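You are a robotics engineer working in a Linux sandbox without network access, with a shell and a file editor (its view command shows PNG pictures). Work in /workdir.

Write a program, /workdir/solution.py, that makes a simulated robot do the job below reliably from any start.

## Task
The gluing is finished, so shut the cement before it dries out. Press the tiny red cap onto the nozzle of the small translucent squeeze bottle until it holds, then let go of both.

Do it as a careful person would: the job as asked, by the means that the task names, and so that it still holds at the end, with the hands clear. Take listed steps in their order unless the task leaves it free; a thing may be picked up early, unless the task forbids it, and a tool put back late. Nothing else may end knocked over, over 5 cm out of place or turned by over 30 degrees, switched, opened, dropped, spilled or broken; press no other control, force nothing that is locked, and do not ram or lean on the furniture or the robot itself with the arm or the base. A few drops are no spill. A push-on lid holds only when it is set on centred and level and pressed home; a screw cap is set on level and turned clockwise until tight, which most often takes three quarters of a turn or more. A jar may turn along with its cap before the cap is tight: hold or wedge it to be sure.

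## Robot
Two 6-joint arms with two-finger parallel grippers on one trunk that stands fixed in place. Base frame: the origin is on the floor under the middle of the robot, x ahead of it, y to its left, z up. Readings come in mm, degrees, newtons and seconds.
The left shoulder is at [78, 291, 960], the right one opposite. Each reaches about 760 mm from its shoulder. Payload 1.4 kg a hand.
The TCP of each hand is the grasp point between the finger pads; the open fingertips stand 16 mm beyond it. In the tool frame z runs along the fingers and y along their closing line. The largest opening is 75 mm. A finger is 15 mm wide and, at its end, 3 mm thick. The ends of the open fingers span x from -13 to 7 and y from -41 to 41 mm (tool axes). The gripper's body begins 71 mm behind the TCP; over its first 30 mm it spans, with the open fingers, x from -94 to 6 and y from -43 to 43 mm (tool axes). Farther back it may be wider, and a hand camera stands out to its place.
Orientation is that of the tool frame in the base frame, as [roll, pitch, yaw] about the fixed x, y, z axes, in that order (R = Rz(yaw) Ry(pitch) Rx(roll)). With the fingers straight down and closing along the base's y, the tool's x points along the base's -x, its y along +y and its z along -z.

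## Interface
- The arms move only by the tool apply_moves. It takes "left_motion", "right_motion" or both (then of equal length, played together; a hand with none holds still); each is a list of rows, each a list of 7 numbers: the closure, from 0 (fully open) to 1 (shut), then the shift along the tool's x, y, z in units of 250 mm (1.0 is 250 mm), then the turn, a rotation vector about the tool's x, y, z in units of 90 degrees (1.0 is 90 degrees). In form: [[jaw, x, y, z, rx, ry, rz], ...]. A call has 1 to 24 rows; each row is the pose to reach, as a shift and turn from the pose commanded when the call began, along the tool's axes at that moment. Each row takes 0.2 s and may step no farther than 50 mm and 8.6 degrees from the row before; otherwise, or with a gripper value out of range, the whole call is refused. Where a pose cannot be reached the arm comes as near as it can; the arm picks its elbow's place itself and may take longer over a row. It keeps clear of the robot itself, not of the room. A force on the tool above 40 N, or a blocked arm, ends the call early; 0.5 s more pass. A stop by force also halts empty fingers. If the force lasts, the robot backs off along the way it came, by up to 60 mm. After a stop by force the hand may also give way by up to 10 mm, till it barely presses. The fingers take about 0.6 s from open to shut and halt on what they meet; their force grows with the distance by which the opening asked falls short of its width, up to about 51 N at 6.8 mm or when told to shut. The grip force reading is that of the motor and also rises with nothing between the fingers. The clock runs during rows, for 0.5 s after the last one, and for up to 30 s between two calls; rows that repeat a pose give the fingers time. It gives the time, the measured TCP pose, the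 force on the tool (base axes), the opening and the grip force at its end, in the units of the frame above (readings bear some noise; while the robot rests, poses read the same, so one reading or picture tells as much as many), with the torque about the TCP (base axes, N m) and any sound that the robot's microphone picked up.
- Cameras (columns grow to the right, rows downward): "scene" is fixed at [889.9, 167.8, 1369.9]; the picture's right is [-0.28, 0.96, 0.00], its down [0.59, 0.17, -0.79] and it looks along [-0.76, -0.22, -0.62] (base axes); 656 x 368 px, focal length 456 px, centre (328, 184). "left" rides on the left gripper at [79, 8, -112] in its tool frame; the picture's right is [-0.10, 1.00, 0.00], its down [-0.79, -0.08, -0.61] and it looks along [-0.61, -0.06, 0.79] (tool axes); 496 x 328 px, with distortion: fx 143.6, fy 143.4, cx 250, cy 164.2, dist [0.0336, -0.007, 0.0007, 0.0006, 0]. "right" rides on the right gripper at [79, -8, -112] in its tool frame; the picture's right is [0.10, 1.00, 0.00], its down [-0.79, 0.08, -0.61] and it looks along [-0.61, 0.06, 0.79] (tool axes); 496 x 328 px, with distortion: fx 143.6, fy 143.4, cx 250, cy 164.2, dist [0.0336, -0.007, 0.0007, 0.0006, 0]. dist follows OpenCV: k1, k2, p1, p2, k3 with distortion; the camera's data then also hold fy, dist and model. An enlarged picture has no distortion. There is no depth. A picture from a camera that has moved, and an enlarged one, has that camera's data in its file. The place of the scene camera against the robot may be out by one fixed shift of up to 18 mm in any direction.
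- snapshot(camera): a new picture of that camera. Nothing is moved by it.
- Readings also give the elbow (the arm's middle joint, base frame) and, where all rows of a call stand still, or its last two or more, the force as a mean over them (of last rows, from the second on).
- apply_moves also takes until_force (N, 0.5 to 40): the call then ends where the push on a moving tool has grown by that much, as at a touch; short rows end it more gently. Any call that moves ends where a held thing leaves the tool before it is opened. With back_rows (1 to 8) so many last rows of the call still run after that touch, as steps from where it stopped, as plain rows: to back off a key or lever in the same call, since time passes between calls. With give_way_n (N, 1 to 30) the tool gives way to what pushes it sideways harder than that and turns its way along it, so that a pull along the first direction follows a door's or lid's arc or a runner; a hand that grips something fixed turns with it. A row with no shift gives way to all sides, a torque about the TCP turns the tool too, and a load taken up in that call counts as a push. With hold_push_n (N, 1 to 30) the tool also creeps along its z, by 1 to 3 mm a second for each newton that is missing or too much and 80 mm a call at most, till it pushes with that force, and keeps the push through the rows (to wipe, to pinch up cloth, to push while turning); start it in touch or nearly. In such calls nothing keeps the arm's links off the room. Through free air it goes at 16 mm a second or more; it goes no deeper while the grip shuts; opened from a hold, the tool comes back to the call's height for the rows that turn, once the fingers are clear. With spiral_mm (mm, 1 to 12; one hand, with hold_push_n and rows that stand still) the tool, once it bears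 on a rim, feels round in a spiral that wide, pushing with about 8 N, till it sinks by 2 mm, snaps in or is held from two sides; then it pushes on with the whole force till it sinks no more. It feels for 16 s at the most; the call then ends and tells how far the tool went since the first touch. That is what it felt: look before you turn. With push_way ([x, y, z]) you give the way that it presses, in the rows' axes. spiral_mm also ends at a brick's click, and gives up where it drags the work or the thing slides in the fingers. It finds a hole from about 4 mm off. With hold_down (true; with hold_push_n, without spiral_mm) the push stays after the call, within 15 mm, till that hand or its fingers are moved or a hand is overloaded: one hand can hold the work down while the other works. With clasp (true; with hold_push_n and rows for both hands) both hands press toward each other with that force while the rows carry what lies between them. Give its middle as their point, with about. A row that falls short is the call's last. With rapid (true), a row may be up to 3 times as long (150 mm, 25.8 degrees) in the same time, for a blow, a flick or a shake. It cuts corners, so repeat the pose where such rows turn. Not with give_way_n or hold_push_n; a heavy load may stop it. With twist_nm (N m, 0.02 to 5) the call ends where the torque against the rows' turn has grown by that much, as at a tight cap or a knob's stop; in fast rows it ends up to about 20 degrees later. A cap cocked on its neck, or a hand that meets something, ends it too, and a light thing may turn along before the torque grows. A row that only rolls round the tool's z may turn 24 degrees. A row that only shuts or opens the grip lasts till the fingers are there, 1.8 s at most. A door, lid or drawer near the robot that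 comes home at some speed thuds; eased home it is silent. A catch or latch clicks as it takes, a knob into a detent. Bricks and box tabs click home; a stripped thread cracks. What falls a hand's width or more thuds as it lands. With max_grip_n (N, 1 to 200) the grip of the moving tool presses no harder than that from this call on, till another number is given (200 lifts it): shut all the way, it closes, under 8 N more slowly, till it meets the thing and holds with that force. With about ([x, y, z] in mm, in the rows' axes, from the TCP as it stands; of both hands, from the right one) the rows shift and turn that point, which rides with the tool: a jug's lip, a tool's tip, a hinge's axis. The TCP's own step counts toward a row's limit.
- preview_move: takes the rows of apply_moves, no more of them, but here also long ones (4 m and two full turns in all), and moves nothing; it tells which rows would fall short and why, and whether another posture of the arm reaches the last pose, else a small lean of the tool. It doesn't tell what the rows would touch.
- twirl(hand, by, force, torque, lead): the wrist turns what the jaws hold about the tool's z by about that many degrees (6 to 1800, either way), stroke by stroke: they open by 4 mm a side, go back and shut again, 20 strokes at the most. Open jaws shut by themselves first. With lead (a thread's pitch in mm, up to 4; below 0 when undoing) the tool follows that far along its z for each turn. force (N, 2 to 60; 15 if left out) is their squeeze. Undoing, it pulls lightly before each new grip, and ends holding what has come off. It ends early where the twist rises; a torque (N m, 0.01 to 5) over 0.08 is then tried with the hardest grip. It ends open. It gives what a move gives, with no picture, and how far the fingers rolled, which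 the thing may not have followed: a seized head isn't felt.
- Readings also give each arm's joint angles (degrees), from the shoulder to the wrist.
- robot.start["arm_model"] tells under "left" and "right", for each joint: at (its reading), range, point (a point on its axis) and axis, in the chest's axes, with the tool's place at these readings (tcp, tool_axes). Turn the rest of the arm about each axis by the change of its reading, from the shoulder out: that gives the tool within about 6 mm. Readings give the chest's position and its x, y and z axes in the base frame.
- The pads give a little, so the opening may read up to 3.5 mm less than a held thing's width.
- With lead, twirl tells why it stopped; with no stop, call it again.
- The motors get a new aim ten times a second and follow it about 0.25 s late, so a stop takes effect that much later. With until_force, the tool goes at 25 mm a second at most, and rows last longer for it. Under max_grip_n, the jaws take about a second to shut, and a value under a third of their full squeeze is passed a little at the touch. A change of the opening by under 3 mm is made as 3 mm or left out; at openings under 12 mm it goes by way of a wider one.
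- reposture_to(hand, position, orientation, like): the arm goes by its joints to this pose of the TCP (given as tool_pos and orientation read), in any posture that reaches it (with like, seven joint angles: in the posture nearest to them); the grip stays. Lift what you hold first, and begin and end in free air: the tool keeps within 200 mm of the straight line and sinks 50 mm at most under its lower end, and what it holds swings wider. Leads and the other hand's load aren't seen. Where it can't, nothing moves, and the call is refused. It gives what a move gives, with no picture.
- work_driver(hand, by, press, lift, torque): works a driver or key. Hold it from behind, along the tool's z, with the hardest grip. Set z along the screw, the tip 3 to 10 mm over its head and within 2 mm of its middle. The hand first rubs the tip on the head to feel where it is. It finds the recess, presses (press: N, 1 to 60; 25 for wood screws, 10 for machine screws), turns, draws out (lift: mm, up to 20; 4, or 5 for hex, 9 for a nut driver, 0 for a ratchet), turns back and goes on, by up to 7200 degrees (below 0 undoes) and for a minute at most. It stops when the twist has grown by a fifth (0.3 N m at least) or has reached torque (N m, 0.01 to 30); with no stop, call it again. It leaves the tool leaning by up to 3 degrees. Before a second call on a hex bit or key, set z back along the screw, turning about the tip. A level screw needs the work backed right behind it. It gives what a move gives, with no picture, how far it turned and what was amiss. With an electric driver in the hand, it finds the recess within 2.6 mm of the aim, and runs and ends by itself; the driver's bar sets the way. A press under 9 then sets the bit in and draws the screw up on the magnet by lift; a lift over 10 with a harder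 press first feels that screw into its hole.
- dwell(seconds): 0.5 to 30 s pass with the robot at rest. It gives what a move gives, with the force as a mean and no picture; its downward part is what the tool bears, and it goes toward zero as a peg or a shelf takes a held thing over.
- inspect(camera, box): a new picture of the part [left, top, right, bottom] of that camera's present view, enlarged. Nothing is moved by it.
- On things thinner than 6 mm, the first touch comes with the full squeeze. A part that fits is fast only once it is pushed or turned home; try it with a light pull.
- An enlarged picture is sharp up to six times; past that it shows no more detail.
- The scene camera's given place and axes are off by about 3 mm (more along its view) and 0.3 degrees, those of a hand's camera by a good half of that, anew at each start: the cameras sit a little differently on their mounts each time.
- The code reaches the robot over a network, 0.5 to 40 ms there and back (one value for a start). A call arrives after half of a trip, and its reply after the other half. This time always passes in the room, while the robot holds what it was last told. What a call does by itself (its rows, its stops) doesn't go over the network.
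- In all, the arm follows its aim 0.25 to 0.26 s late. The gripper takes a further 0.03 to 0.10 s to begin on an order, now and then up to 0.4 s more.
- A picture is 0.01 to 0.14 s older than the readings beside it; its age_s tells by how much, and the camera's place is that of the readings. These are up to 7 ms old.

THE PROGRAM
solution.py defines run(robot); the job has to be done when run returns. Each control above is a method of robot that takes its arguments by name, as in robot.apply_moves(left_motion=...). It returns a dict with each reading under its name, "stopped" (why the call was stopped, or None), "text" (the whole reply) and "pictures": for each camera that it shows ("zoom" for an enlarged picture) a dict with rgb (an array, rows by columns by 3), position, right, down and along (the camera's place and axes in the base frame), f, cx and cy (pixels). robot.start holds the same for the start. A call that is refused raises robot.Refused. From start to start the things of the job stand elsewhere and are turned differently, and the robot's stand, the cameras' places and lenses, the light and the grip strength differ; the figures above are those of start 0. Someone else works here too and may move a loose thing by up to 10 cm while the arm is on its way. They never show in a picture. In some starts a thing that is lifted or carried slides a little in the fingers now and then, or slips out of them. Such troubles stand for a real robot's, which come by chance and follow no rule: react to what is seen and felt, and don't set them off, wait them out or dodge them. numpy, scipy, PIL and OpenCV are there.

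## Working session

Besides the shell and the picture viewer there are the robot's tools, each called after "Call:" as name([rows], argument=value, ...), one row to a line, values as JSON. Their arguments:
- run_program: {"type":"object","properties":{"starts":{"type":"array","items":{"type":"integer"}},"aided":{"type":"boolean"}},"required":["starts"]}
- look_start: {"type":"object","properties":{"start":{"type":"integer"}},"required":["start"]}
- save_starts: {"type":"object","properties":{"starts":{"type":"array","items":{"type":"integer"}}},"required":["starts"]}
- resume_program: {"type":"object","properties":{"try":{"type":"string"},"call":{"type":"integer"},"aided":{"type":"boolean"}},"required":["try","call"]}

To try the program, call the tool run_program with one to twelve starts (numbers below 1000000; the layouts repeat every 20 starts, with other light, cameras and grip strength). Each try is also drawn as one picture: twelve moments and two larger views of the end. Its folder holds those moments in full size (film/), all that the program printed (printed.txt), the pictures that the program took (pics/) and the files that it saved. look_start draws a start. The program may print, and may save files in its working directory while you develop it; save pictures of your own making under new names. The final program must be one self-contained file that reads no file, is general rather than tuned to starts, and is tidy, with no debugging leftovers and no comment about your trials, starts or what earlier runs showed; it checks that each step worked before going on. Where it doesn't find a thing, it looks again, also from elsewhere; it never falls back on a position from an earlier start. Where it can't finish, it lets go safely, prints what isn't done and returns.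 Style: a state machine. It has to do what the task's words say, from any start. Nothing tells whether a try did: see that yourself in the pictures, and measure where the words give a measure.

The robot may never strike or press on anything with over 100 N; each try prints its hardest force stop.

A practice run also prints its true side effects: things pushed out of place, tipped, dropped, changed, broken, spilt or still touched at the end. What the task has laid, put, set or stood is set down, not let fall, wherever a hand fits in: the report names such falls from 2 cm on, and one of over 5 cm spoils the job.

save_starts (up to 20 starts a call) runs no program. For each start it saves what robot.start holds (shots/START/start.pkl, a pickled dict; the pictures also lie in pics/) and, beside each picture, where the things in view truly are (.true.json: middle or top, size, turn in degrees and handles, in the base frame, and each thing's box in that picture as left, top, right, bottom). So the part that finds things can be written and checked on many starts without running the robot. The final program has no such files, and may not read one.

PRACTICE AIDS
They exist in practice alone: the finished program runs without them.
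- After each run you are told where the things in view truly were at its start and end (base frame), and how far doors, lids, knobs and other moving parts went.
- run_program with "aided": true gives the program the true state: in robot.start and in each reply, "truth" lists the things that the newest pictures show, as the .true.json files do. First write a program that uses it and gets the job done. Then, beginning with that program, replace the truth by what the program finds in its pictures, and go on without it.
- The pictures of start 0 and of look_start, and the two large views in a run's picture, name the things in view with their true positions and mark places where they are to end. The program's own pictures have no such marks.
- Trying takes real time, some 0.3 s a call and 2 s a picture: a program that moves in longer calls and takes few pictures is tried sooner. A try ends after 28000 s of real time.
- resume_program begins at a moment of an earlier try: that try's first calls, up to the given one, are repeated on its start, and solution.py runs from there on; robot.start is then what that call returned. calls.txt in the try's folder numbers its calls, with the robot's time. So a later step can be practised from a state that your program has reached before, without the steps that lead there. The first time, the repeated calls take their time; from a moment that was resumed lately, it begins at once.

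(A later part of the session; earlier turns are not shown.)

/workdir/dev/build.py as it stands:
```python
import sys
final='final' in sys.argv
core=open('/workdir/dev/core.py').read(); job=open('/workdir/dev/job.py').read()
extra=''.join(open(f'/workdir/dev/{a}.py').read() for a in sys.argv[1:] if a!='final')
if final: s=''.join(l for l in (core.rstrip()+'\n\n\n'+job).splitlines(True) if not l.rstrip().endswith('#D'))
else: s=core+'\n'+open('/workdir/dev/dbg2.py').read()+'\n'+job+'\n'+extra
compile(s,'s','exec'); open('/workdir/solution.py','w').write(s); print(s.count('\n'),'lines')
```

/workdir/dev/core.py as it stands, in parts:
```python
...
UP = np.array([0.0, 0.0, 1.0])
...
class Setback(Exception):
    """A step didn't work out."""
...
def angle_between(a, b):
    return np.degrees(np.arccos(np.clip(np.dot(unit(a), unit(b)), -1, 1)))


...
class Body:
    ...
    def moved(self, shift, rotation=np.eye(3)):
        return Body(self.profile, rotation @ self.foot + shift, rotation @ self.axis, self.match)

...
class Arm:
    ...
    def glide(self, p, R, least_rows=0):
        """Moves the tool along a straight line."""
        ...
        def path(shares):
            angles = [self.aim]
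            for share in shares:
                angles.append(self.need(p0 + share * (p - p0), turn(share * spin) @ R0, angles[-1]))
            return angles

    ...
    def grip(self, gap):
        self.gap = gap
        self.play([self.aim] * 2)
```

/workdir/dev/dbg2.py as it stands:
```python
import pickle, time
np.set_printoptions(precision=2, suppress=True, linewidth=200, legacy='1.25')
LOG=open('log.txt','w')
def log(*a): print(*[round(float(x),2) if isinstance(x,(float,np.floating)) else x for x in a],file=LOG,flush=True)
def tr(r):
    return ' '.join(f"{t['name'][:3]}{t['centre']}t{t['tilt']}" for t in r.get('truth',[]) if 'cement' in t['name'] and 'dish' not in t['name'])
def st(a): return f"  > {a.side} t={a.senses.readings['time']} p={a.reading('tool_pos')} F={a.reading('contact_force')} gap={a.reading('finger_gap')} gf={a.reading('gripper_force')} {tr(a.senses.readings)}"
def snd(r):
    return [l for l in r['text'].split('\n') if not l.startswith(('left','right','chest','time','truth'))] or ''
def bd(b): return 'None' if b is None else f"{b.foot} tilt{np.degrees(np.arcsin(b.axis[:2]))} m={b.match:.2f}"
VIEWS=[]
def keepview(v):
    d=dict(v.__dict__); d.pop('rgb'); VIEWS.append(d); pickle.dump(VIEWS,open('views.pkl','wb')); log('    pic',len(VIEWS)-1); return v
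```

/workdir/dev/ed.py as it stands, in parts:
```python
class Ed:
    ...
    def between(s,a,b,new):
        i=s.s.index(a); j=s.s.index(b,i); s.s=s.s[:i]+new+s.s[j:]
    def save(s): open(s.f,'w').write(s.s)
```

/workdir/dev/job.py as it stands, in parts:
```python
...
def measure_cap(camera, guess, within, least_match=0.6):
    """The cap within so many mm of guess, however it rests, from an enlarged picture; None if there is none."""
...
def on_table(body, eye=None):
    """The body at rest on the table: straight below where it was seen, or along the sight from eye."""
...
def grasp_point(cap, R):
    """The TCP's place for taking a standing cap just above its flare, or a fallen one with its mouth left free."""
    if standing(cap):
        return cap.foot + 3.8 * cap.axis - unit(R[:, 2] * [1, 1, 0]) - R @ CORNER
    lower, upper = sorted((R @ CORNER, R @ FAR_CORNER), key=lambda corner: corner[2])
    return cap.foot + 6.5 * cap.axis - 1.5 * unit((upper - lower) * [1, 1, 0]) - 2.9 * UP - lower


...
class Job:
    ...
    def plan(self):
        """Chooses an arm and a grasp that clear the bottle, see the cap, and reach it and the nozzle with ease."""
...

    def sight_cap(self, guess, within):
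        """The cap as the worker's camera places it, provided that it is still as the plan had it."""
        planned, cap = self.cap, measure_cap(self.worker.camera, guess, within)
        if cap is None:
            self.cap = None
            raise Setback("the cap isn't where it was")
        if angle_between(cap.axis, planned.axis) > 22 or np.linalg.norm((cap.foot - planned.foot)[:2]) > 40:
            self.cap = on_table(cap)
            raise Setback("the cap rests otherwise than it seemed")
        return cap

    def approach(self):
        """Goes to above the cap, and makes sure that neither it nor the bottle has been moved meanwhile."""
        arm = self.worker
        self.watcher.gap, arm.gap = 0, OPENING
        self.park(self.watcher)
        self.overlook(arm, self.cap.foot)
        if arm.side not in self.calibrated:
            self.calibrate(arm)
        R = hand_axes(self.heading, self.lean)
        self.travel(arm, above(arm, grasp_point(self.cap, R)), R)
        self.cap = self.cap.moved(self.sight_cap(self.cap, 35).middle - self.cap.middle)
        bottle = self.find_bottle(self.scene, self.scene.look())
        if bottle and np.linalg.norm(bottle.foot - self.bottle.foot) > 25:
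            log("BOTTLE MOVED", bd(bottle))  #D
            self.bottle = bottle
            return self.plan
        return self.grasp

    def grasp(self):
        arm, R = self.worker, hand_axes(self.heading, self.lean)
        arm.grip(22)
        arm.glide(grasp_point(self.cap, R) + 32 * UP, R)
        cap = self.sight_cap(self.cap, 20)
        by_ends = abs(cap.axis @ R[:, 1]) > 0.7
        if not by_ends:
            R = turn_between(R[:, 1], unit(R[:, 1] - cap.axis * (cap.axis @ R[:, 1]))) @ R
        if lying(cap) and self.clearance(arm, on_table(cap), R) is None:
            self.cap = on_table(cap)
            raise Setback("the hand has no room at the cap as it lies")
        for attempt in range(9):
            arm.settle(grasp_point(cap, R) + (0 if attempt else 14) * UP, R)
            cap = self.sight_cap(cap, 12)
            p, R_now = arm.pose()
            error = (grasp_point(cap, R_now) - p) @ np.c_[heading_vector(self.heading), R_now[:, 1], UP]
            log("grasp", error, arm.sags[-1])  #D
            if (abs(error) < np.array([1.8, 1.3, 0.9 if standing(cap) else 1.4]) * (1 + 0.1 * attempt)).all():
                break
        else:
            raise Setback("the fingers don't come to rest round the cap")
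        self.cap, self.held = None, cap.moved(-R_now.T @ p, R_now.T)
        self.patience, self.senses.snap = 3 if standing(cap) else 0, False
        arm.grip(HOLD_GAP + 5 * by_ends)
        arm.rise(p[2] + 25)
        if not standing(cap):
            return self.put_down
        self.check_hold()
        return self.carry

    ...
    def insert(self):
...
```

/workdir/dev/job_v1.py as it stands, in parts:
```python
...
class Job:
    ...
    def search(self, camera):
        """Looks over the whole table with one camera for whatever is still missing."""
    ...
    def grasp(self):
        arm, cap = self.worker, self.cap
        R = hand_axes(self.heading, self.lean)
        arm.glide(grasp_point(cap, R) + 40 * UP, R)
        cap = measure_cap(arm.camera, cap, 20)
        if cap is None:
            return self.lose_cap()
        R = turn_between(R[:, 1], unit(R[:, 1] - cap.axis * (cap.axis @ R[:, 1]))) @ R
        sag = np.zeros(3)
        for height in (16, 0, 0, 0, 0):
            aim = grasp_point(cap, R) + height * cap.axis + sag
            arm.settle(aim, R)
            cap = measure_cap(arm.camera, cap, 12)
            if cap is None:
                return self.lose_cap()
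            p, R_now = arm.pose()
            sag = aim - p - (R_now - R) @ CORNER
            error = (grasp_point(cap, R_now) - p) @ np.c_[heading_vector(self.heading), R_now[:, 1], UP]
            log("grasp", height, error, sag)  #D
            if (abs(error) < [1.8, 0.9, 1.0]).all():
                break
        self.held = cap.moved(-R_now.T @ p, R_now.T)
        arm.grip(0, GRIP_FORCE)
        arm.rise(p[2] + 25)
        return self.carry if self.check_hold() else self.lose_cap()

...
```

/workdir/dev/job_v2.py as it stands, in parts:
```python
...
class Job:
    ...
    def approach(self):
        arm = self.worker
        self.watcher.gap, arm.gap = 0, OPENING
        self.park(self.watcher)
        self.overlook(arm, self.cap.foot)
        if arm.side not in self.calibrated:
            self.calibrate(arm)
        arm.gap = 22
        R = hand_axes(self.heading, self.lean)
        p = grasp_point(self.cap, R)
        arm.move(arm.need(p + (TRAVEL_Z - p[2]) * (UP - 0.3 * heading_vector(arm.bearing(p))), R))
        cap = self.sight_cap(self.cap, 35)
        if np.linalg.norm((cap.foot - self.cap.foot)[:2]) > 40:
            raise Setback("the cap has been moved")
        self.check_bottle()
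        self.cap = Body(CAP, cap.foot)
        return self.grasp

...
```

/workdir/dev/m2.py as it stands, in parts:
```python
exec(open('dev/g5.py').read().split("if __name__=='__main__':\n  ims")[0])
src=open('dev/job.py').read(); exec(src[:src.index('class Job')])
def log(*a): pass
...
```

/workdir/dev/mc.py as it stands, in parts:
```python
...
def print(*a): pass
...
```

Call:
run_program(starts=[460,461,463,464,465,466,468,470,471,473,475,477], aided=true)

```text
start 460: the program ran to its end; ended at 103 s after 64 calls; force stops 0; side effects: none; picture: runs/053_start460/film.png
truly, at the start (base frame, mm): squeeze bottle of plastic cement middle [337.0, 43.0, 791.0], turned 175.0 degrees; square yellow-rimmed tray middle [469.0, 346.0, 760.0], turned -42.0 degrees; red cap of the cement bottle middle [573.0, -49.0, 756.0], turned -45.0 degrees
truly, at the end (base frame, mm): squeeze bottle of plastic cement middle [338.0, 44.0, 791.0], turned 175.0 degrees; red cap of the cement bottle middle [338.0, 44.0, 834.0], turned -21.0 degrees; square yellow-rimmed tray middle [469.0, 346.0, 760.0], turned -42.0 degrees
cap
cap belief [-51.  45.   0.]
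Setback in approach: the cap rests otherwise than it seemed.
The cap is pressed onto the bottle.

start 461: the program ran to its end; ended at 86 s after 60 calls; force stops 0; side effects: none; picture: runs/053_start461/film.png
truly, at the start (base frame, mm): squeeze bottle of plastic cement middle [409.0, -22.0, 791.0], turned 127.0 degrees; square yellow-rimmed tray middle [469.0, 346.0, 760.0], turned -42.0 degrees
truly, at the end (base frame, mm): squeeze bottle of plastic cement middle [410.0, -22.0, 791.0], turned 127.0 degrees; square yellow-rimmed tray middle [469.0, 346.0, 760.0], turned -42.0 degrees; red cap of the cement bottle middle [410.0, -22.0, 834.0], turned -34.0 degrees
bottle
bottle belief [-60.  26.   0.]
Setback in carry: the bottle isn't where it was.
The cap is pressed onto the bottle.

start 463: the program ran to its end; ended at 112 s after 70 calls; force stops 0; side effects: none; picture: runs/053_start463/film.png
truly, at the start (base frame, mm): squeeze bottle of plastic cement middle [556.0, 19.0, 791.0], turned 150.0 degrees; square yellow-rimmed tray middle [504.0, 381.0, 760.0], turned -42.0 degrees; red cap of the cement bottle middle [608.0, -14.0, 756.0], turned -45.0 degrees
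truly, at the end (base frame, mm): squeeze bottle of plastic cement middle [557.0, 19.0, 791.0], turned 150.0 degrees; square yellow-rimmed tray middle [504.0, 381.0, 760.0], turned -42.0 degrees; red cap of the cement bottle middle [557.0, 19.0, 834.0], turned -96.0 degrees
truly, parts that move: thumb key of the lighter slides from 0 (shut) to 5 (open) mm: -0 at the start, -0 to -0 on the way, -0 at the end
cap
cap belief [ -4. -55.   0.]
Setback in approach: the cap rests otherwise than it seemed.
The cap is pressed onto the bottle.

start 464: the program ran to its end; ended at 84 s after 62 calls; force stops 0; side effects: none; picture: runs/053_start464/film.png
truly, at the start (base frame, mm): squeeze bottle of plastic cement middle [342.0, 26.0, 791.0], turned -171.0 degrees; red cap of the cement bottle middle [537.0, -14.0, 756.0], turned -45.0 degrees; square yellow-rimmed tray middle [433.0, 381.0, 760.0], turned -42.0 degrees
truly, at the end (base frame, mm): squeeze bottle of plastic cement middle [344.0, 26.0, 791.0], turned -172.0 degrees; square yellow-rimmed tray middle [433.0, 381.0, 760.0], turned -42.0 degrees; red cap of the cement bottle middle [344.0, 26.0, 834.0], turned -25.0 degrees
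carry
bottle belief [ 59. -15.   0.]
Setback in carry: the bottle isn't where it was.
The cap is pressed onto the bottle.

start 465: the program ran to its end; ended at 107 s after 71 calls; force stops 0; side effects: none; picture: runs/053_start465/film.png
truly, at the start (base frame, mm): squeeze bottle of plastic cement middle [368.0, 53.0, 791.0], turned -22.0 degrees; square yellow-rimmed tray middle [469.0, 275.0, 760.0], turned -42.0 degrees; red cap of the cement bottle middle [573.0, -120.0, 756.0], turned -45.0 degrees
truly, at the end (base frame, mm): squeeze bottle of plastic cement middle [368.0, 53.0, 791.0], turned -22.0 degrees; red cap of the cement bottle middle [368.0, 53.0, 834.0], turned -17.0 degrees; square yellow-rimmed tray middle [469.0, 275.0, 760.0], turned -42.0 degrees; sponge middle [339.0, 622.0, 769.0]; mobile phone middle [612.0, 429.0, 754.0], turned 23.0 degrees
watch
late [-46. -25.   0.]
Setback in align: the bottle isn't where it was.
The cap is pressed onto the bottle.

start 466: the program ran to its end; ended at 108 s after 72 calls; force stops 0; side effects: none; picture: runs/053_start466/film.png
truly, at the start (base frame, mm): squeeze bottle of plastic cement middle [414.0, -19.0, 791.0], turned -83.0 degrees; square yellow-rimmed tray middle [433.0, 310.0, 760.0], turned -42.0 degrees; red cap of the cement bottle middle [537.0, -85.0, 756.0], turned -45.0 degrees
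truly, at the end (base frame, mm): squeeze bottle of plastic cement middle [414.0, -19.0, 791.0], turned -83.0 degrees; square yellow-rimmed tray middle [433.0, 310.0, 760.0], turned -42.0 degrees; red cap of the cement bottle middle [414.0, -19.0, 834.0], turned -32.0 degrees; sponge middle [304.0, 658.0, 769.0]; mobile phone middle [577.0, 464.0, 754.0], turned 23.0 degrees
align
late [ 43. -53.   0.]
Setback in align: the bottle isn't where it was.
The cap is pressed onto the bottle.

start 468: the program ran to its end; ended at 99 s after 67 calls; force stops 0; side effects: none; picture: runs/053_start468/film.png
truly, at the start (base frame, mm): squeeze bottle of plastic cement middle [639.0, 30.0, 791.0], turned 175.0 degrees; square yellow-rimmed tray middle [539.0, 346.0, 760.0], turned -42.0 degrees; red cap of the cement bottle middle [643.0, -49.0, 756.0], turned -45.0 degrees
truly, at the end (base frame, mm): squeeze bottle of plastic cement middle [638.0, 30.0, 791.0], turned 175.0 degrees; square yellow-rimmed tray middle [539.0, 346.0, 760.0], turned -42.0 degrees
carry
bottle belief [-25.  48.   0.]
The cap is pressed onto the bottle.

start 470: the program ran to its end; ended at 109 s after 64 calls; force stops 0; side effects: none; picture: runs/053_start470/film.png
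truly, at the start (base frame, mm): squeeze bottle of plastic cement middle [363.0, 31.0, 791.0], turned -114.0 degrees; square yellow-rimmed tray middle [504.0, 311.0, 760.0], turned -42.0 degrees; red cap of the cement bottle middle [608.0, -85.0, 756.0], turned -45.0 degrees
truly, at the end (base frame, mm): squeeze bottle of plastic cement middle [362.0, 27.0, 791.0], turned -114.0 degrees; red cap of the cement bottle middle [362.0, 27.0, 834.0], turned -16.0 degrees; square yellow-rimmed tray middle [504.0, 311.0, 760.0], turned -42.0 degrees; sponge middle [375.0, 658.0, 769.0]
deaf
Setback in press: the cap didn't snap on.
The cap is pressed onto the bottle.

start 471: the program ran to its end; ended at 71 s after 48 calls; force stops 0; side effects: none; picture: runs/053_start471/film.png
truly, at the start (base frame, mm): squeeze bottle of plastic cement middle [384.0, -9.0, 791.0], turned 61.0 degrees; square yellow-rimmed tray middle [433.0, 310.0, 760.0], turned -42.0 degrees
truly, at the end (base frame, mm): squeeze bottle of plastic cement middle [384.0, -9.0, 791.0], turned 61.0 degrees; square yellow-rimmed tray middle [433.0, 310.0, 760.0], turned -42.0 degrees; red cap of the cement bottle middle [529.0, -84.0, 756.0], turned -48.0 degrees; sponge middle [304.0, 658.0, 769.0]; mobile phone middle [577.0, 464.0, 754.0], turned 23.0 degrees
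giveup
Setback in watch: test.
Setback in watch: test.
Not done: the cap isn't pressed onto the bottle.

start 473: the program ran to its end; ended at 139 s after 91 calls; force stops 0; side effects: none; picture: runs/053_start473/film.png
truly, at the start (base frame, mm): squeeze bottle of plastic cement middle [513.0, -103.0, 791.0], turned -153.0 degrees; square yellow-rimmed tray middle [469.0, 275.0, 760.0], turned -42.0 degrees
truly, at the end (base frame, mm): squeeze bottle of plastic cement middle [514.0, -103.0, 791.0], turned -153.0 degrees; square yellow-rimmed tray middle [469.0, 275.0, 760.0], turned -42.0 degrees; red cap of the cement bottle middle [514.0, -103.0, 834.0], turned -113.0 degrees; sponge middle [339.0, 622.0, 769.0]; mobile phone middle [612.0, 429.0, 754.0], turned 23.0 degrees
truly, parts that move: thumb key of the lighter slides from 0 (shut) to 5 (open) mm: -0 at the start, -0 to -0 on the way, -0 at the end
bottle
bottle belief [ -9. -88.   0.]
Setback in grasp: the cap isn't where it was.
The cap is pressed onto the bottle.

start 475: the program ran to its end; ended at 108 s after 62 calls; force stops 0; side effects: none; picture: runs/053_start475/film.png
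truly, at the start (base frame, mm): squeeze bottle of plastic cement middle [530.0, -102.0, 791.0], turned 80.0 degrees; square yellow-rimmed tray middle [504.0, 310.0, 760.0], turned -42.0 degrees; red cap of the cement bottle middle [608.0, -85.0, 756.0], turned -45.0 degrees
truly, at the end (base frame, mm): squeeze bottle of plastic cement middle [528.0, -104.0, 791.0], turned 80.0 degrees; square yellow-rimmed tray middle [504.0, 310.0, 760.0], turned -42.0 degrees; red cap of the cement bottle middle [528.0, -104.0, 834.0], turned -57.0 degrees; sponge middle [375.0, 658.0, 769.0]
deaf
Setback in press: the cap didn't snap on.
The cap is pressed onto the bottle.

start 477: the program ran to its end; ended at 118 s after 80 calls; force stops 0; side effects: none; picture: runs/053_start477/film.png
truly, at the start (base frame, mm): squeeze bottle of plastic cement middle [423.0, 38.0, 791.0], turned -136.0 degrees; square yellow-rimmed tray middle [469.0, 416.0, 760.0], turned -42.0 degrees; plain-headed moulding middle [688.0, 161.0, 754.0], turned -20.0 degrees
truly, at the end (base frame, mm): squeeze bottle of plastic cement middle [423.0, 39.0, 791.0], turned -136.0 degrees; square yellow-rimmed tray middle [469.0, 416.0, 760.0], turned -42.0 degrees; red cap of the cement bottle middle [423.0, 39.0, 834.0], turned -32.0 degrees
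truly, parts that move: thumb key of the lighter slides from 0 (shut) to 5 (open) mm: -0 at the start, -0 to -0 on the way, -0 at the end
watch
late [-21.  80.   0.]
Setback in watch: the bottle isn't where it was.
The cap is pressed onto the bottle.
```

```bash
cd /workdir; sed -n '/STATE plan/,/SETBACK/p' runs/053_start473/log.txt | head -40 | sed 's/squ\[[^]]*\]t0//' | cut -c1-150; python3 - <<'EOF'
import glob,re,collections
n=collections.defaultdict(list)
for f in sorted(glob.glob('runs/04[1-9]*/log.txt')+glob.glob('runs/05*/log.txt')):
    t=open(f).read(); m=re.search(r'STATE approach(.*?)STATE',t,re.S)
    if m and 'SETBACK' not in m.group(1):
        ok=any(float(x)>=0.7 for x in re.findall(r'bottle scene .*m=([\d.]+)',m.group(1)))
        n[int(re.search(r'start(\d+)',f).group(1))%20].append(int(ok))
for k in sorted(n): print(k,n[k])
EOF
cat dev/moved.py; python3 dev/moved.py | tail
```

```text
STATE plan
plan [ 0.2   0.   20.86 34.  ]
STATE approach
  > right t=12.1 p=[ 404.3 -169.2  910.7] F=[-1.1 -0.7  0.5] gap=75.0 gf=0.0  red[573.0, -120.0, 756.0]t0  
    pic 5
fingers [-2.19 -1.12 -0.69]
  > right t=14.5 p=[ 522.1 -123.8  891.6] F=[-4.8 -1.8 -0.8] gap=75.0 gf=0.0  red[573.0, -120.0, 756.0]t0  
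    pic 6
   cap right [ 567.27 -121.3   739.56] tilt[ 4.01 -0.83] m=1.00
    pic 7
    pic 8
   bottle scene 0.91 [505.72 -90.45 752.75] tilt[ 0.35 -0.3 ] m=0.95
      bore 0.77 [0.03 0.59]
BOTTLE MOVED [502.92 -90.16 750.  ] tilt[0. 0.] m=0.93
STATE plan
plan [ 4.73  0.   -0.62 22.  ]
STATE approach
  > right t=17.7 p=[ 410.6 -177.3  909.9] F=[3.4 1.2 0.6] gap=75.0 gf=0.1   
  > right t=21.5 p=[ 530.3 -135.8  893.3] F=[-5.7 -2.9 -0.9] gap=75.0 gf=0.2   
    pic 9
   cap right [ 567.95 -120.99  741.21] tilt[ 4.86 -0.73] m=1.00
    pic 10
    pic 11
   bottle scene 0.91 [506.27 -90.59 753.4 ] tilt[ 0.44 -0.21] m=0.94
      bore 0.71 [-0.03  0.53]
STATE grasp
  > right t=23.1 p=[ 530.8 -136.1  892.8] F=[-2.5 -2.   0.1] gap=21.8 gf=0.0  red[573.0, -120.0, 756.0]t0  
  > right t=25.8 p=[ 566.3 -122.5  797.4] F=[-6.6 -2.6  0.8] gap=21.8 gf=0.1  red[573.0, -120.0, 756.0]t0  
    pic 12
   cap right [ 570.43 -122.58  747.28] tilt[ 2.3  -1.52] m=0.85
  > right t=28.7 p=[ 571.7 -123.1  784.3] F=[ 1.5  0.1 -0.1] gap=21.8 gf=0.1  red[573.0, -120.0, 756.0]t0  
   elbow 59.6 59.53
    pic 13
   cap right [ 571.21 -123.94  747.18] tilt[ 3.03 -1.15] m=0.85
grasp [ -0.6   -1.84 -17.91] [-1.34 -0.04 -3.81]
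  > right t=31.9 p=[ 571.2 -123.4  764.4] F=[0.3 0.2 0.8] gap=21.8 gf=0.2  red[573.0, -120.0, 756.0]t0  
   elbow 61.22 61.19
    pic 14
   cap right [ 564.96 -129.93  762.13] tilt[0.74 4.96] m=0.25
SETBACK the cap isn't where it was 
0 [1, 1, 1, 1, 0, 1]
1 [0, 1, 0, 1, 1, 0, 0]
2 [0, 1, 1, 1, 1, 0, 1]
3 [1, 1, 1, 1]
4 [1, 1, 1, 0, 0]
5 [1, 1, 1, 1, 0, 1, 1]
6 [1, 1, 1, 1, 1, 1, 1, 0]
7 [0, 1, 0, 1]
8 [1, 0, 1, 1, 1, 0, 1, 0, 1, 1]
9 [1, 1, 1, 1, 1, 1, 1, 1, 1]
10 [1, 1, 1, 1, 1, 0, 1]
11 [0, 1, 1, 1, 1, 1]
12 [1, 1, 1, 1, 1, 1, 1, 1, 0]
13 [1, 1, 1, 1, 1, 1]
14 [1, 1, 1, 0]
15 [1, 1, 1, 1, 1, 1, 1, 1]
16 [1, 1]
17 [0, 0, 0, 0, 0, 1, 0]
18 [1, 1, 1]
19 [0, 0, 1]
import glob,re,numpy as np
# does a thing's true place change before the first grasp? (aided runs)
for d in sorted(glob.glob('runs/0[23]*_start*')+glob.glob('runs/04*_start*')):
    try: L=open(d+'/log.txt').read()
    except: continue
    L=L.split('gf=4')[0] if False else L
    i=L.find('STATE carry'); 
    P={'squ':[], 'red':[]}
    for m in re.finditer(r'(squ|red)\[(-?\d+), (-?\d+), (-?\d+)\]',L[:i] if i>0 else L):
        P[m[1]].append([int(m[2]),int(m[3]),int(m[4])])
    for k,v in P.items():
        v=np.array(v)
        if len(v) and k=='red': v=v[v[:,2]<760]
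        if len(v) and np.ptp(v[:,:2],axis=0).max()>12: print(d,k,v[0],v[-1])
```

```bash
cd /workdir; cat > /tmp/e.py <<'EOF'
import sys; sys.path.insert(0,'dev'); from ed import Ed
e=Ed('dev/job.py')
e.between('''    def sight_cap(self''','''    def approach(self):''','''    def sight_cap(self, guess, within):
        """The cap as the worker's camera places it, provided that it still rests about as guess has it."""
        cap = measure_cap(self.worker.camera, guess, within)
        if cap is None or np.linalg.norm((cap.foot - guess.foot)[:2]) > 40:
            self.cap = None
            raise Setback("the cap isn't where it was")
        if angle_between(cap.axis, guess.axis) > 22:
            self.cap = on_table(cap)
            raise Setback("the cap rests otherwise than it seemed")
        return cap

''')
e.rep('''        self.cap = self.cap.moved(self.sight_cap(self.cap, 35).middle - self.cap.middle)
''','''        cap = self.sight_cap(self.cap, 35)
''')
e.rep('''            return self.plan
        return self.grasp
''','''            return self.plan
        self.cap = self.cap.moved(cap.middle - self.cap.middle)
        return self.grasp
''')
e.rep('''        arm.grip(22)
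        arm.glide(grasp_point(self.cap, R) + 32 * UP, R)
        cap = self.sight_cap(self.cap, 20)
''','''        cap, self.cap = self.cap, None
        arm.grip(22)
        arm.glide(grasp_point(cap, R) + 32 * UP, R)
        cap = self.sight_cap(cap, 20)
''')
e.rep('''        self.cap, self.held = None, cap.moved(-R_now.T @ p, R_now.T)
''','''        self.held = cap.moved(-R_now.T @ p, R_now.T)
''')
e.save()
EOF
python3 /tmp/e.py; python3 - <<'EOF'
import glob,re,numpy as np
d=[]
for f in sorted(glob.glob('/workdir/runs/0[345]*/log.txt')):
    t=open(f).read()
    m=re.search(r'survey \[(.*?)\][^\n]*\nSTATE plan.*?STATE approach.*?cap (?:left|right) \[(.*?)\]',t,re.S)
    if m:
        a,b=(np.array(x.split(),float) for x in m.groups()); d.append((round(float(np.linalg.norm((a-b)[:2])),1),f[14:26]))
print(len(d),sorted(d)[-14:])
EOF
```

```text
Traceback (most recent call last):
  File "<stdin>", line 7, in <module>
  File "<stdin>", line 7, in <genexpr>
ValueError: could not convert string to float: ']'
```

```bash
cd /workdir; python3 - <<'EOF'
import glob,re,numpy as np
d=[]
for f in sorted(glob.glob('/workdir/runs/0[345]*/log.txt')):
    t=open(f).read()
    m=re.search(r'survey \[([^\]]*)\][^\n]*\nSTATE plan.*?STATE approach.*?cap (?:left|right) \[([^\]]*)\]',t,re.S)
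    if m:
        a,b=(np.array(x.split(),float) for x in m.groups()); d.append((round(float(np.linalg.norm((a-b)[:2])),1),f[14:26]))
print(len(d),sorted(d)[-16:])
EOF
```

```text
198 [(24.9, '053_start468'), (25.4, '038_start149'), (25.7, '039_start148'), (26.0, '035_start209'), (26.4, '038_start148'), (26.4, '048_start389'), (26.6, '053_start477'), (27.1, '035_start208'), (27.6, '030_start68/'), (27.8, '043_start310'), (27.8, '053_start464'), (28.0, '039_start188'), (29.6, '047_start368'), (29.8, '052_start368'), (30.6, '033_start89/'), (32.7, '051_start429')]
```

```bash
cd /workdir; cat > /tmp/e.py <<'EOF'
import sys; sys.path.insert(0,'dev'); from ed import Ed
e=Ed('dev/job.py')
e.rep('''        if cap is None or np.linalg.norm((cap.foot - guess.foot)[:2]) > 40:
''','''        if cap is None:
''')
e.rep('''        if angle_between(cap.axis, guess.axis) > 22:
''','''        if angle_between(cap.axis, guess.axis) > 22 or np.linalg.norm((cap.foot - guess.foot)[:2]) > 40:
''')
e.save()
EOF
python3 /tmp/e.py; python3 dev/build.py x13; sed -n '/def sight_cap/,/def holding/p' dev/job.py
```

```text
1345 lines
    def sight_cap(self, guess, within):
        """The cap as the worker's camera places it, provided that it still rests about as guess has it."""
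        cap = measure_cap(self.worker.camera, guess, within)
        if cap is None:
            self.cap = None
            raise Setback("the cap isn't where it was")
        if angle_between(cap.axis, guess.axis) > 22 or np.linalg.norm((cap.foot - guess.foot)[:2]) > 40:
            self.cap = on_table(cap)
            raise Setback("the cap rests otherwise than it seemed")
        return cap

    def approach(self):
        """Goes to above the cap, and makes sure that neither it nor the bottle has been moved meanwhile."""
        arm = self.worker
        self.watcher.gap, arm.gap = 0, OPENING
        self.park(self.watcher)
        self.overlook(arm, self.cap.foot)
        if arm.side not in self.calibrated:
            self.calibrate(arm)
        R = hand_axes(self.heading, self.lean)
        self.travel(arm, above(arm, grasp_point(self.cap, R)), R)
        cap = self.sight_cap(self.cap, 35)
        bottle = self.find_bottle(self.scene, self.scene.look())
        if bottle and np.linalg.norm(bottle.foot - self.bottle.foot) > 25:
            log("BOTTLE MOVED", bd(bottle))  #D
            self.bottle = bottle
            return self.plan
        self.cap = self.cap.moved(cap.middle - self.cap.middle)
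        return self.grasp

    def grasp(self):
        arm, R = self.worker, hand_axes(self.heading, self.lean)
        cap, self.cap = self.cap, None
        arm.grip(22)
        arm.glide(grasp_point(cap, R) + 32 * UP, R)
        cap = self.sight_cap(cap, 20)
        by_ends = abs(cap.axis @ R[:, 1]) > 0.7
        if not by_ends:
            R = turn_between(R[:, 1], unit(R[:, 1] - cap.axis * (cap.axis @ R[:, 1]))) @ R
        if lying(cap) and self.clearance(arm, on_table(cap), R) is None:
            self.cap = on_table(cap)
            raise Setback("the hand has no room at the cap as it lies")
        for attempt in range(9):
            arm.settle(grasp_point(cap, R) + (0 if attempt else 14) * UP, R)
            cap = self.sight_cap(cap, 12)
            p, R_now = arm.pose()
            error = (grasp_point(cap, R_now) - p) @ np.c_[heading_vector(self.heading), R_now[:, 1], UP]
            log("grasp", error, arm.sags[-1])  #D
            if (abs(error) < np.array([1.8, 1.3, 0.9 if standing(cap) else 1.4]) * (1 + 0.1 * attempt)).all():
                break
        else:
            raise Setback("the fingers don't come to rest round the cap")
        self.held = cap.moved(-R_now.T @ p, R_now.T)
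        self.patience, self.senses.snap = 3 if standing(cap) else 0, False
        arm.grip(HOLD_GAP + 5 * by_ends)
        arm.rise(p[2] + 25)
        if not standing(cap):
            return self.put_down
        self.check_hold()
        return self.carry

    def holding(self):
```

Call:
run_program(starts=[480,481,482,484,485,487,488,489,492,496,497,499], aided=true)

```text
start 480: the program ran to its end; ended at 294 s after 181 calls; force stops 0; side effects: none; picture: runs/054_start480/film.png
truly, at the start (base frame, mm): squeeze bottle of plastic cement middle [337.0, 43.0, 791.0], turned 175.0 degrees; square yellow-rimmed tray middle [469.0, 346.0, 760.0], turned -42.0 degrees
truly, at the end (base frame, mm): squeeze bottle of plastic cement middle [338.0, 43.0, 791.0], turned 175.0 degrees; red cap of the cement bottle middle [338.0, 43.0, 834.0], turned 149.0 degrees; square yellow-rimmed tray middle [469.0, 346.0, 760.0], turned -42.0 degrees
Setback in carry: test drop.
Setback in grasp: a pose is out of the right arm's reach.
The cap is pressed onto the bottle.

start 481: the program ran to its end; ended at 294 s after 188 calls; force stops 0; side effects: none; picture: runs/054_start481/film.png
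truly, at the start (base frame, mm): squeeze bottle of plastic cement middle [409.0, -22.0, 791.0], turned 127.0 degrees; red cap of the cement bottle middle [573.0, -49.0, 756.0], turned -45.0 degrees; square yellow-rimmed tray middle [469.0, 346.0, 760.0], turned -42.0 degrees
truly, at the end (base frame, mm): squeeze bottle of plastic cement middle [411.0, -23.0, 791.0], turned 127.0 degrees; square yellow-rimmed tray middle [469.0, 346.0, 760.0], turned -42.0 degrees; red cap of the cement bottle middle [411.0, -23.0, 834.0], turned 155.0 degrees
Setback in carry: test drop.
Setback in insert: the cap didn't slide onto the nozzle.
Setback in insert: the cap didn't slide onto the nozzle.
The cap is pressed onto the bottle.

start 482: the program ran to its end; ended at 53 s after 40 calls; force stops 0; side effects: glue cap tipped; picture: runs/054_start482/film.png
truly, at the start (base frame, mm): squeeze bottle of plastic cement middle [475.0, 2.0, 791.0], turned -86.0 degrees; square yellow-rimmed tray middle [469.0, 346.0, 760.0], turned -42.0 degrees; red cap of the cement bottle middle [573.0, -49.0, 756.0], turned -45.0 degrees
truly, at the end (base frame, mm): squeeze bottle of plastic cement middle [475.0, 2.0, 791.0], turned -86.0 degrees; square yellow-rimmed tray middle [469.0, 346.0, 760.0], turned -42.0 degrees
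Setback in carry: test drop.
No grasp is left that would bring the cap to the nozzle.
Not done: the cap isn't pressed onto the bottle.

start 484: the program ran to its end; ended at 137 s after 113 calls; force stops 0; side effects: none; picture: runs/054_start484/film.png
truly, at the start (base frame, mm): squeeze bottle of plastic cement middle [342.0, 26.0, 791.0], turned -171.0 degrees; square yellow-rimmed tray middle [433.0, 381.0, 760.0], turned -42.0 degrees; small moulding middle [630.0, 182.0, 752.0], turned 5.0 degrees
truly, at the end (base frame, mm): squeeze bottle of plastic cement middle [343.0, 26.0, 791.0], turned -171.0 degrees; square yellow-rimmed tray middle [433.0, 381.0, 760.0], turned -42.0 degrees; red cap of the cement bottle middle [343.0, 26.0, 834.0], turned 27.0 degrees
Setback in carry: test drop.
The cap is pressed onto the bottle.

start 485: the program ran to its end; ended at 335 s after 195 calls; force stops 1, the hardest at 40 N; side effects: none; picture: runs/054_start485/film.png
truly, at the start (base frame, mm): squeeze bottle of plastic cement middle [368.0, 53.0, 791.0], turned -22.0 degrees; square yellow-rimmed tray middle [469.0, 275.0, 760.0], turned -42.0 degrees; red cap of the cement bottle middle [573.0, -120.0, 756.0], turned -45.0 degrees
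truly, at the end (base frame, mm): squeeze bottle of plastic cement middle [369.0, 53.0, 791.0], turned -22.0 degrees; red cap of the cement bottle middle [369.0, 53.0, 834.0], turned -176.0 degrees; square yellow-rimmed tray middle [469.0, 275.0, 760.0], turned -42.0 degrees; sponge middle [339.0, 622.0, 769.0]; mobile phone middle [612.0, 429.0, 754.0], turned 23.0 degrees
Setback in carry: test drop.
Setback in grasp: the cap isn't where it was.
Setback in grasp: the hand has no room at the cap as it lies.
Setback in put_down: the left arm stopped short.
The cap is pressed onto the bottle.

start 487: the program ran to its end; ended at 251 s after 148 calls; force stops 0; side effects: none; picture: runs/054_start487/film.png
truly, at the start (base frame, mm): squeeze bottle of plastic cement middle [419.0, 18.0, 791.0], turned 110.0 degrees; red cap of the cement bottle middle [573.0, 21.0, 756.0], turned -45.0 degrees; square yellow-rimmed tray middle [469.0, 417.0, 760.0], turned -42.0 degrees
truly, at the end (base frame, mm): squeeze bottle of plastic cement middle [420.0, 18.0, 791.0], turned 110.0 degrees; square yellow-rimmed tray middle [469.0, 417.0, 760.0], turned -42.0 degrees; red cap of the cement bottle middle [420.0, 18.0, 834.0], turned -30.0 degrees
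Setback in carry: test drop.
The cap is pressed onto the bottle.

start 488: the program ran to its end; ended at 634 s after 399 calls; force stops 0; side effects: none; picture: runs/054_start488/film.png
truly, at the start (base frame, mm): squeeze bottle of plastic cement middle [639.0, 30.0, 791.0], turned 175.0 degrees; square yellow-rimmed tray middle [540.0, 346.0, 760.0], turned -42.0 degrees; red cap of the cement bottle middle [643.0, -49.0, 756.0], turned -45.0 degrees
truly, at the end (base frame, mm): squeeze bottle of plastic cement middle [642.0, 31.0, 791.0], turned 175.0 degrees; square yellow-rimmed tray middle [540.0, 346.0, 760.0], turned -42.0 degrees
truly, parts that move: thumb key of the lighter slides from 0 (shut) to 5 (open) mm: -0 at the start, -0 to -0 on the way, -0 at the end
Setback in carry: test drop.
Setback in put_down: the left arm stopped short.
Setback in grasp: the cap isn't where it was.
Setback in grasp: the cap isn't where it was.
Setback in grasp: the cap isn't where it was.
Setback in grasp: the cap isn't where it was.
Setback in grasp: the fingers don't come to rest round the cap.
Setback in grasp: the cap rests otherwise than it seemed.
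Setback in approach: the cap rests otherwise than it seemed.
The cap is pressed onto the bottle.

start 489: the program ran to its end; ended at 127 s after 99 calls; force stops 0; side effects: glue cap tipped; picture: runs/054_start489/film.png
truly, at the start (base frame, mm): squeeze bottle of plastic cement middle [613.0, 101.0, 791.0], turned 117.0 degrees; square yellow-rimmed tray middle [504.0, 310.0, 760.0], turned -42.0 degrees; red cap of the cement bottle middle [608.0, -85.0, 756.0], turned -45.0 degrees
truly, at the end (base frame, mm): squeeze bottle of plastic cement middle [613.0, 101.0, 791.0], turned 117.0 degrees; square yellow-rimmed tray middle [504.0, 310.0, 760.0], turned -42.0 degrees
Setback in carry: test drop.
The cap can't be found.
Not done: the cap isn't pressed onto the bottle.

start 492: the program ran to its end; ended at 317 s after 190 calls; force stops 0; side effects: none; picture: runs/054_start492/film.png
truly, at the start (base frame, mm): squeeze bottle of plastic cement middle [466.0, 8.0, 791.0], turned 62.0 degrees; square yellow-rimmed tray middle [469.0, 275.0, 760.0], turned -42.0 degrees; red cap of the cement bottle middle [573.0, -120.0, 756.0], turned -45.0 degrees
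truly, at the end (base frame, mm): squeeze bottle of plastic cement middle [466.0, 8.0, 791.0], turned 62.0 degrees; square yellow-rimmed tray middle [469.0, 275.0, 760.0], turned -42.0 degrees; red cap of the cement bottle middle [466.0, 8.0, 834.0], turned 148.0 degrees; sponge middle [339.0, 622.0, 769.0]; mobile phone middle [612.0, 429.0, 754.0], turned 23.0 degrees
Setback in carry: test drop.
Setback in put_down: the cap isn't in the fingers.
The cap is pressed onto the bottle.

start 496: the program ran to its end; ended at 162 s after 121 calls; force stops 0; side effects: none; picture: runs/054_start496/film.png
truly, at the start (base frame, mm): squeeze bottle of plastic cement middle [523.0, -14.0, 791.0], turned 145.0 degrees; square yellow-rimmed tray middle [433.0, 311.0, 760.0], turned -42.0 degrees; red cap of the cement bottle middle [537.0, -85.0, 756.0], turned -45.0 degrees; plain-headed moulding middle [653.0, 55.0, 754.0], turned -20.0 degrees; cone peg middle [659.0, -42.0, 752.0], turned -165.0 degrees
truly, at the end (base frame, mm): squeeze bottle of plastic cement middle [524.0, -14.0, 791.0], turned 145.0 degrees; square yellow-rimmed tray middle [433.0, 311.0, 760.0], turned -42.0 degrees; red cap of the cement bottle middle [524.0, -14.0, 834.0], turned 30.0 degrees; mobile phone middle [577.0, 464.0, 754.0], turned 23.0 degrees
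Setback in carry: test drop.
The cap is pressed onto the bottle.

start 497: the program ran to its end; ended at 261 s after 159 calls; force stops 0; side effects: none; picture: runs/054_start497/film.png
truly, at the start (base frame, mm): squeeze bottle of plastic cement middle [423.0, 38.0, 791.0], turned -136.0 degrees; red cap of the cement bottle middle [573.0, 21.0, 756.0], turned -45.0 degrees; square yellow-rimmed tray middle [469.0, 417.0, 760.0], turned -42.0 degrees
truly, at the end (base frame, mm): squeeze bottle of plastic cement middle [423.0, 38.0, 791.0], turned -136.0 degrees; square yellow-rimmed tray middle [469.0, 417.0, 760.0], turned -42.0 degrees; red cap of the cement bottle middle [423.0, 38.0, 834.0], turned 139.0 degrees
Setback in carry: test drop.
The cap is pressed onto the bottle.

start 499: the program ran to its end; ended at 254 s after 159 calls; force stops 0; side effects: none; picture: runs/054_start499/film.png
truly, at the start (base frame, mm): squeeze bottle of plastic cement middle [435.0, -75.0, 791.0], turned -91.0 degrees; red cap of the cement bottle middle [573.0, -120.0, 756.0], turned -45.0 degrees; square yellow-rimmed tray middle [469.0, 275.0, 760.0], turned -42.0 degrees
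truly, at the end (base frame, mm): squeeze bottle of plastic cement middle [436.0, -77.0, 791.0], turned -91.0 degrees; square yellow-rimmed tray middle [469.0, 275.0, 760.0], turned -42.0 degrees; red cap of the cement bottle middle [436.0, -77.0, 834.0], turned 176.0 degrees; sponge middle [339.0, 622.0, 769.0]; mobile phone middle [612.0, 429.0, 754.0], turned 23.0 degrees
Setback in carry: test drop.
The cap is pressed onto the bottle.
```

```bash
cd /workdir; for s in 482 489; do echo == $s; grep -A400 DROPPED runs/054_start$s/log.txt | grep "red\[\|^survey\|  cap" | sed 's/squ\[[^]]*\]t0//' | cut -c1-150 | head -12; done; echo == 485; grep -B5 -A1 "SETBACK the left" runs/054_start485/log.txt | cut -c1-260; echo == 488;  grep -B4 "SETBACK the" runs/054_start488/log.txt | sed 's/squ\[[^]]*\]t0//'| cut -c1-200; grep "^plan\|^survey" runs/054_start488/log.txt | cut -c1-90
```

```text
== 482
DROPPED   > right t=43.0 p=[500.9  43.5 905.2] F=[ 2.3  1.6 -0.6] gap=21.5 gf=0.1  red[463.0, -34.0, 754.0]t96
  > right t=43.9 p=[500.9  43.5 905.2] F=[ 1.5  0.1 -0.5] gap=21.5 gf=0.1  red[514.0, 2.0, 754.0]t96  
  > right t=47.2 p=[ 425.6 -146.   960.5] F=[2.5 0.1 0.9] gap=21.5 gf=0.1  red[513.0, 12.0, 754.0]t96  
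   cap scene [527.73   8.27 769.07] tilt[-73.62 -15.5 ] m=1.00
survey [516.99   8.97 754.7 ] tilt[-72.85 -15.43] m=1.00 [470.96  -3.56 750.  ] tilt[0. 0.] m=0.91
== 489
DROPPED   > left t=44.0 p=[633.3  -3.1 872.1] F=[ 5.6 -2.5  0.1] gap=22.1 gf=0.0  red[718.0, -25.0, 754.0]t96
  > left t=44.9 p=[633.3  -3.1 872.1] F=[ 4.7 -3.6  0.3] gap=22.1 gf=0.1  red[718.0, -25.0, 754.0]t96  
  > left t=46.0 p=[632.   -2.8 872.3] F=[ 0.6 -1.2 -1.6] gap=22.1 gf=0.0  red[718.0, -25.0, 754.0]t96  
  > left t=47.1 p=[632.3  -3.1 881.5] F=[-2.5  2.3 -1.8] gap=22.1 gf=0.0  red[718.0, -25.0, 754.0]t96  
  > left t=50.6 p=[502.5 205.  958.5] F=[ 3.8 -2.4  1.1] gap=22.1 gf=0.0  red[718.0, -25.0, 754.0]t96  
survey None [606.24 107.44 750.  ] tilt[0. 0.] m=0.83
survey None [606.24 107.44 750.  ] tilt[0. 0.] m=0.83
survey None [606.24 107.44 750.  ] tilt[0. 0.] m=0.83
survey None [606.24 107.44 750.  ] tilt[0. 0.] m=0.83
   cap left [680.28 123.24 867.37] tilt[-58.75  30.13] m=0.50
   cap left [600.83  38.99 838.38] tilt[ 56.58 -32.36] m=0.62
survey None [606.24 107.44 750.  ] tilt[0. 0.] m=0.83
== 485
  > left t=208.0 p=[451.2 -43.3 859.8] F=[-5.   5.2 -0.6] gap=7.4 gf=45.0 squ[368.0, 53.0, 791.0]t0 red[459.0, -27.0, 837.0]t61  
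  > left t=211.8 p=[435.4 -12.5 890.6] F=[-2.3  3.9 -0.8] gap=7.6 gf=25.0 squ[368.0, 53.0, 791.0]t0 red[450.0, 7.0, 875.0]t22  
  > left t=215.5 p=[462.9 -39.3 795.7] F=[-4.6  7.2  1. ] gap=7.6 gf=25.3 squ[368.0, 53.0, 791.0]t0 red[477.0, -20.0, 780.0]t22  
  > left t=218.6 p=[466.  -41.7 776. ] F=[ 1.7 -2.6 -0.1] gap=9.8 gf=0.1 squ[368.0, 53.0, 791.0]t0 red[480.0, -21.0, 756.0]t0 ['stops so far: 1, the hardest at 40 N', 'stopped in row 13 (left hand): the force on the tool passed its limit at 40 N (the readings 
still   > left t=219.3 p=[465.5 -42.2 777.5] F=[-2.   3.6  1.2] gap=6.0 gf=54.6 squ[368.0, 53.0, 791.0]t0 red[480.0, -22.0, 758.0]t1
SETBACK the left arm stopped short 
STATE recover
== 488
STATE put_down
landing [530.04 -21.92 765.17] 84.93 tilt 19.22
  > left t=154.3 p=[515.6 -61.7 840.9] F=[-0.3 -1.3 -0.5] gap=5.4 gf=0.1  red[502.0, -9.0, 754.0]t96 ['heard: thud', 'stopped in row 5 (left hand): the held thing left the tool; the commanded pose is 
still   > left t=155.1 p=[515.6 -61.8 840.8] F=[0.3 0.2 0.5] gap=5.4 gf=0.0  red[505.0, -76.0, 754.0]t96
SETBACK the left arm stopped short 
--
  > right t=184.9 p=[469.2 -63.1 773.5] F=[-0.4  0.4  0.3] gap=22.1 gf=0.0  red[464.0, -74.0, 754.0]t96  
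   elbow 84.62 84.9
    pic 52
   cap right [463.04 -73.35 761.83] tilt[26.12 60.73] m=0.34
SETBACK the cap isn't where it was 
--
  > right t=222.8 p=[469.4 -61.9 777.2] F=[-2.7 -1.3  3. ] gap=21.4 gf=0.0  red[464.0, -74.0, 754.0]t96  
   elbow 103.01 103.09
    pic 66
   cap right [464.64 -70.37 763.34] tilt[24.96 62.8 ] m=0.59
SETBACK the cap isn't where it was 
--
  > right t=257.9 p=[466.6 -63.1 769.4] F=[-1.6 -0.4 -0.4] gap=22.1 gf=0.0  red[464.0, -74.0, 754.0]t96  
   elbow 48.93 49.04
    pic 77
   cap right [465.32 -64.38 750.09] tilt[ 2.04 -3.38] m=0.50
SETBACK the cap isn't where it was 
--
  > right t=290.2 p=[468.8 -65.1 773.4] F=[-2.5 -0.8  0.5] gap=22.1 gf=0.2  red[464.0, -74.0, 754.0]t96  
   elbow 84.86 84.98
    pic 88
   cap right [464.53 -76.7  761.71] tilt[ 3.54 77.91] m=0.32
SETBACK the cap isn't where it was 
--
   elbow 105.24 104.95
    pic 106
   cap right [463.93 -71.52 763.74] tilt[25.71 61.6 ] m=0.82
grasp [-7.82  0.19 -2.28] [-4.12 -9.19 -9.9 ]
SETBACK the fingers don't come to rest round the cap 
--
  > right t=375.2 p=[466.  -62.4 767.8] F=[1.2 1.6 0.3] gap=21.8 gf=0.0  red[463.0, -75.0, 754.0]t96  
   elbow 47.77 47.43
    pic 117
   cap right [462.59 -66.78 752.95] tilt[ 3.12 -2.75] m=0.60
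SETBACK the cap rests otherwise than it seemed 
--
  > left t=392.6 p=[336.1  50.5 910.2] F=[-2.5  3.7 -0.4] gap=74.9 gf=0.0  red[463.0, -75.0, 754.0]t96  
  > left t=396.3 p=[428.9 -34.2 891.6] F=[-2.2  1.9  0.3] gap=74.9 gf=0.1  red[463.0, -75.0, 754.0]t96  
    pic 120
   cap left [457.47 -98.17 768.18] tilt[51.45 36.23] m=1.00
SETBACK the cap rests otherwise than it seemed 
survey [634.19 -42.27 750.  ] tilt[0. 0.] m=1.00 [628.91  37.55 750.  ] tilt[0. 0.] m=0.89
plan [ 6.26  0.   24.19 52.  ]
survey [692.47 -58.97 754.7 ] tilt[73.94 14.23] m=0.98 [628.9   37.55 750.  ] tilt[0. 0.] 
plan [28.27  0.   14.35 52.  ]
survey [515.53 -63.5  754.7 ] tilt[-16.54  71.84] m=1.00 [628.94  37.54 750.  ] tilt[0. 0.
plan [  4.1    1.   -73.32  46.  ]
survey [450.05 -73.07 754.7 ] tilt[34.42 54.6 ] m=0.89 [628.9   37.55 750.  ] tilt[0. 0.] 
plan [20.5   0.   55.26 20.  ]
survey [450.1  -73.03 754.7 ] tilt[34.61 54.4 ] m=0.93 [628.91  37.55 750.  ] tilt[0. 0.] 
plan [20.9   0.   55.06 34.  ]
survey [450.06 -73.07 754.7 ] tilt[34.28 54.73] m=0.90 [628.91  37.55 750.  ] tilt[0. 0.] 
plan [22.5  0.  55.4  0. ]
survey [450.05 -73.08 754.7 ] tilt[34.22 54.8 ] m=0.88 [628.9   37.55 750.  ] tilt[0. 0.] 
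plan [25.5   0.   55.46 20.  ]
survey [450.07 -73.08 754.7 ] tilt[34.21 54.8 ] m=0.89 [628.89  37.55 750.  ] tilt[0. 0.] 
plan [25.9   0.   55.47 34.  ]
survey [447.89 -72.5  754.7 ] tilt[45.82 43.25] m=0.97 [628.94  37.57 750.  ] tilt[0. 0.] 
plan [27.5   0.   43.69  0.  ]
survey [462.59 -66.78 750.  ] tilt[0. 0.] m=0.60 [628.9   37.55 750.  ] tilt[0. 0.] m=0.91
plan [  9.62   1.   -42.33  46.  ]
survey [457.47 -98.17 754.7 ] tilt[52.31 36.73] m=1.00 [628.91  37.54 750.  ] tilt[0. 0.] 
plan [ 27.9    1.   -52.92  34.  ]
survey [518.54  70.1  754.7 ] tilt[-51.8   37.24] m=0.93 [628.92  37.53 750.  ] tilt[0. 0.
plan [ 14.1   1.  -37.6  46. ]
survey [527.25 -16.08 750.  ] tilt[0. 0.] m=1.00 [628.9   37.56 750.  ] tilt[0. 0.] m=0.90
plan [16.27  0.   31.3  52.  ]
```

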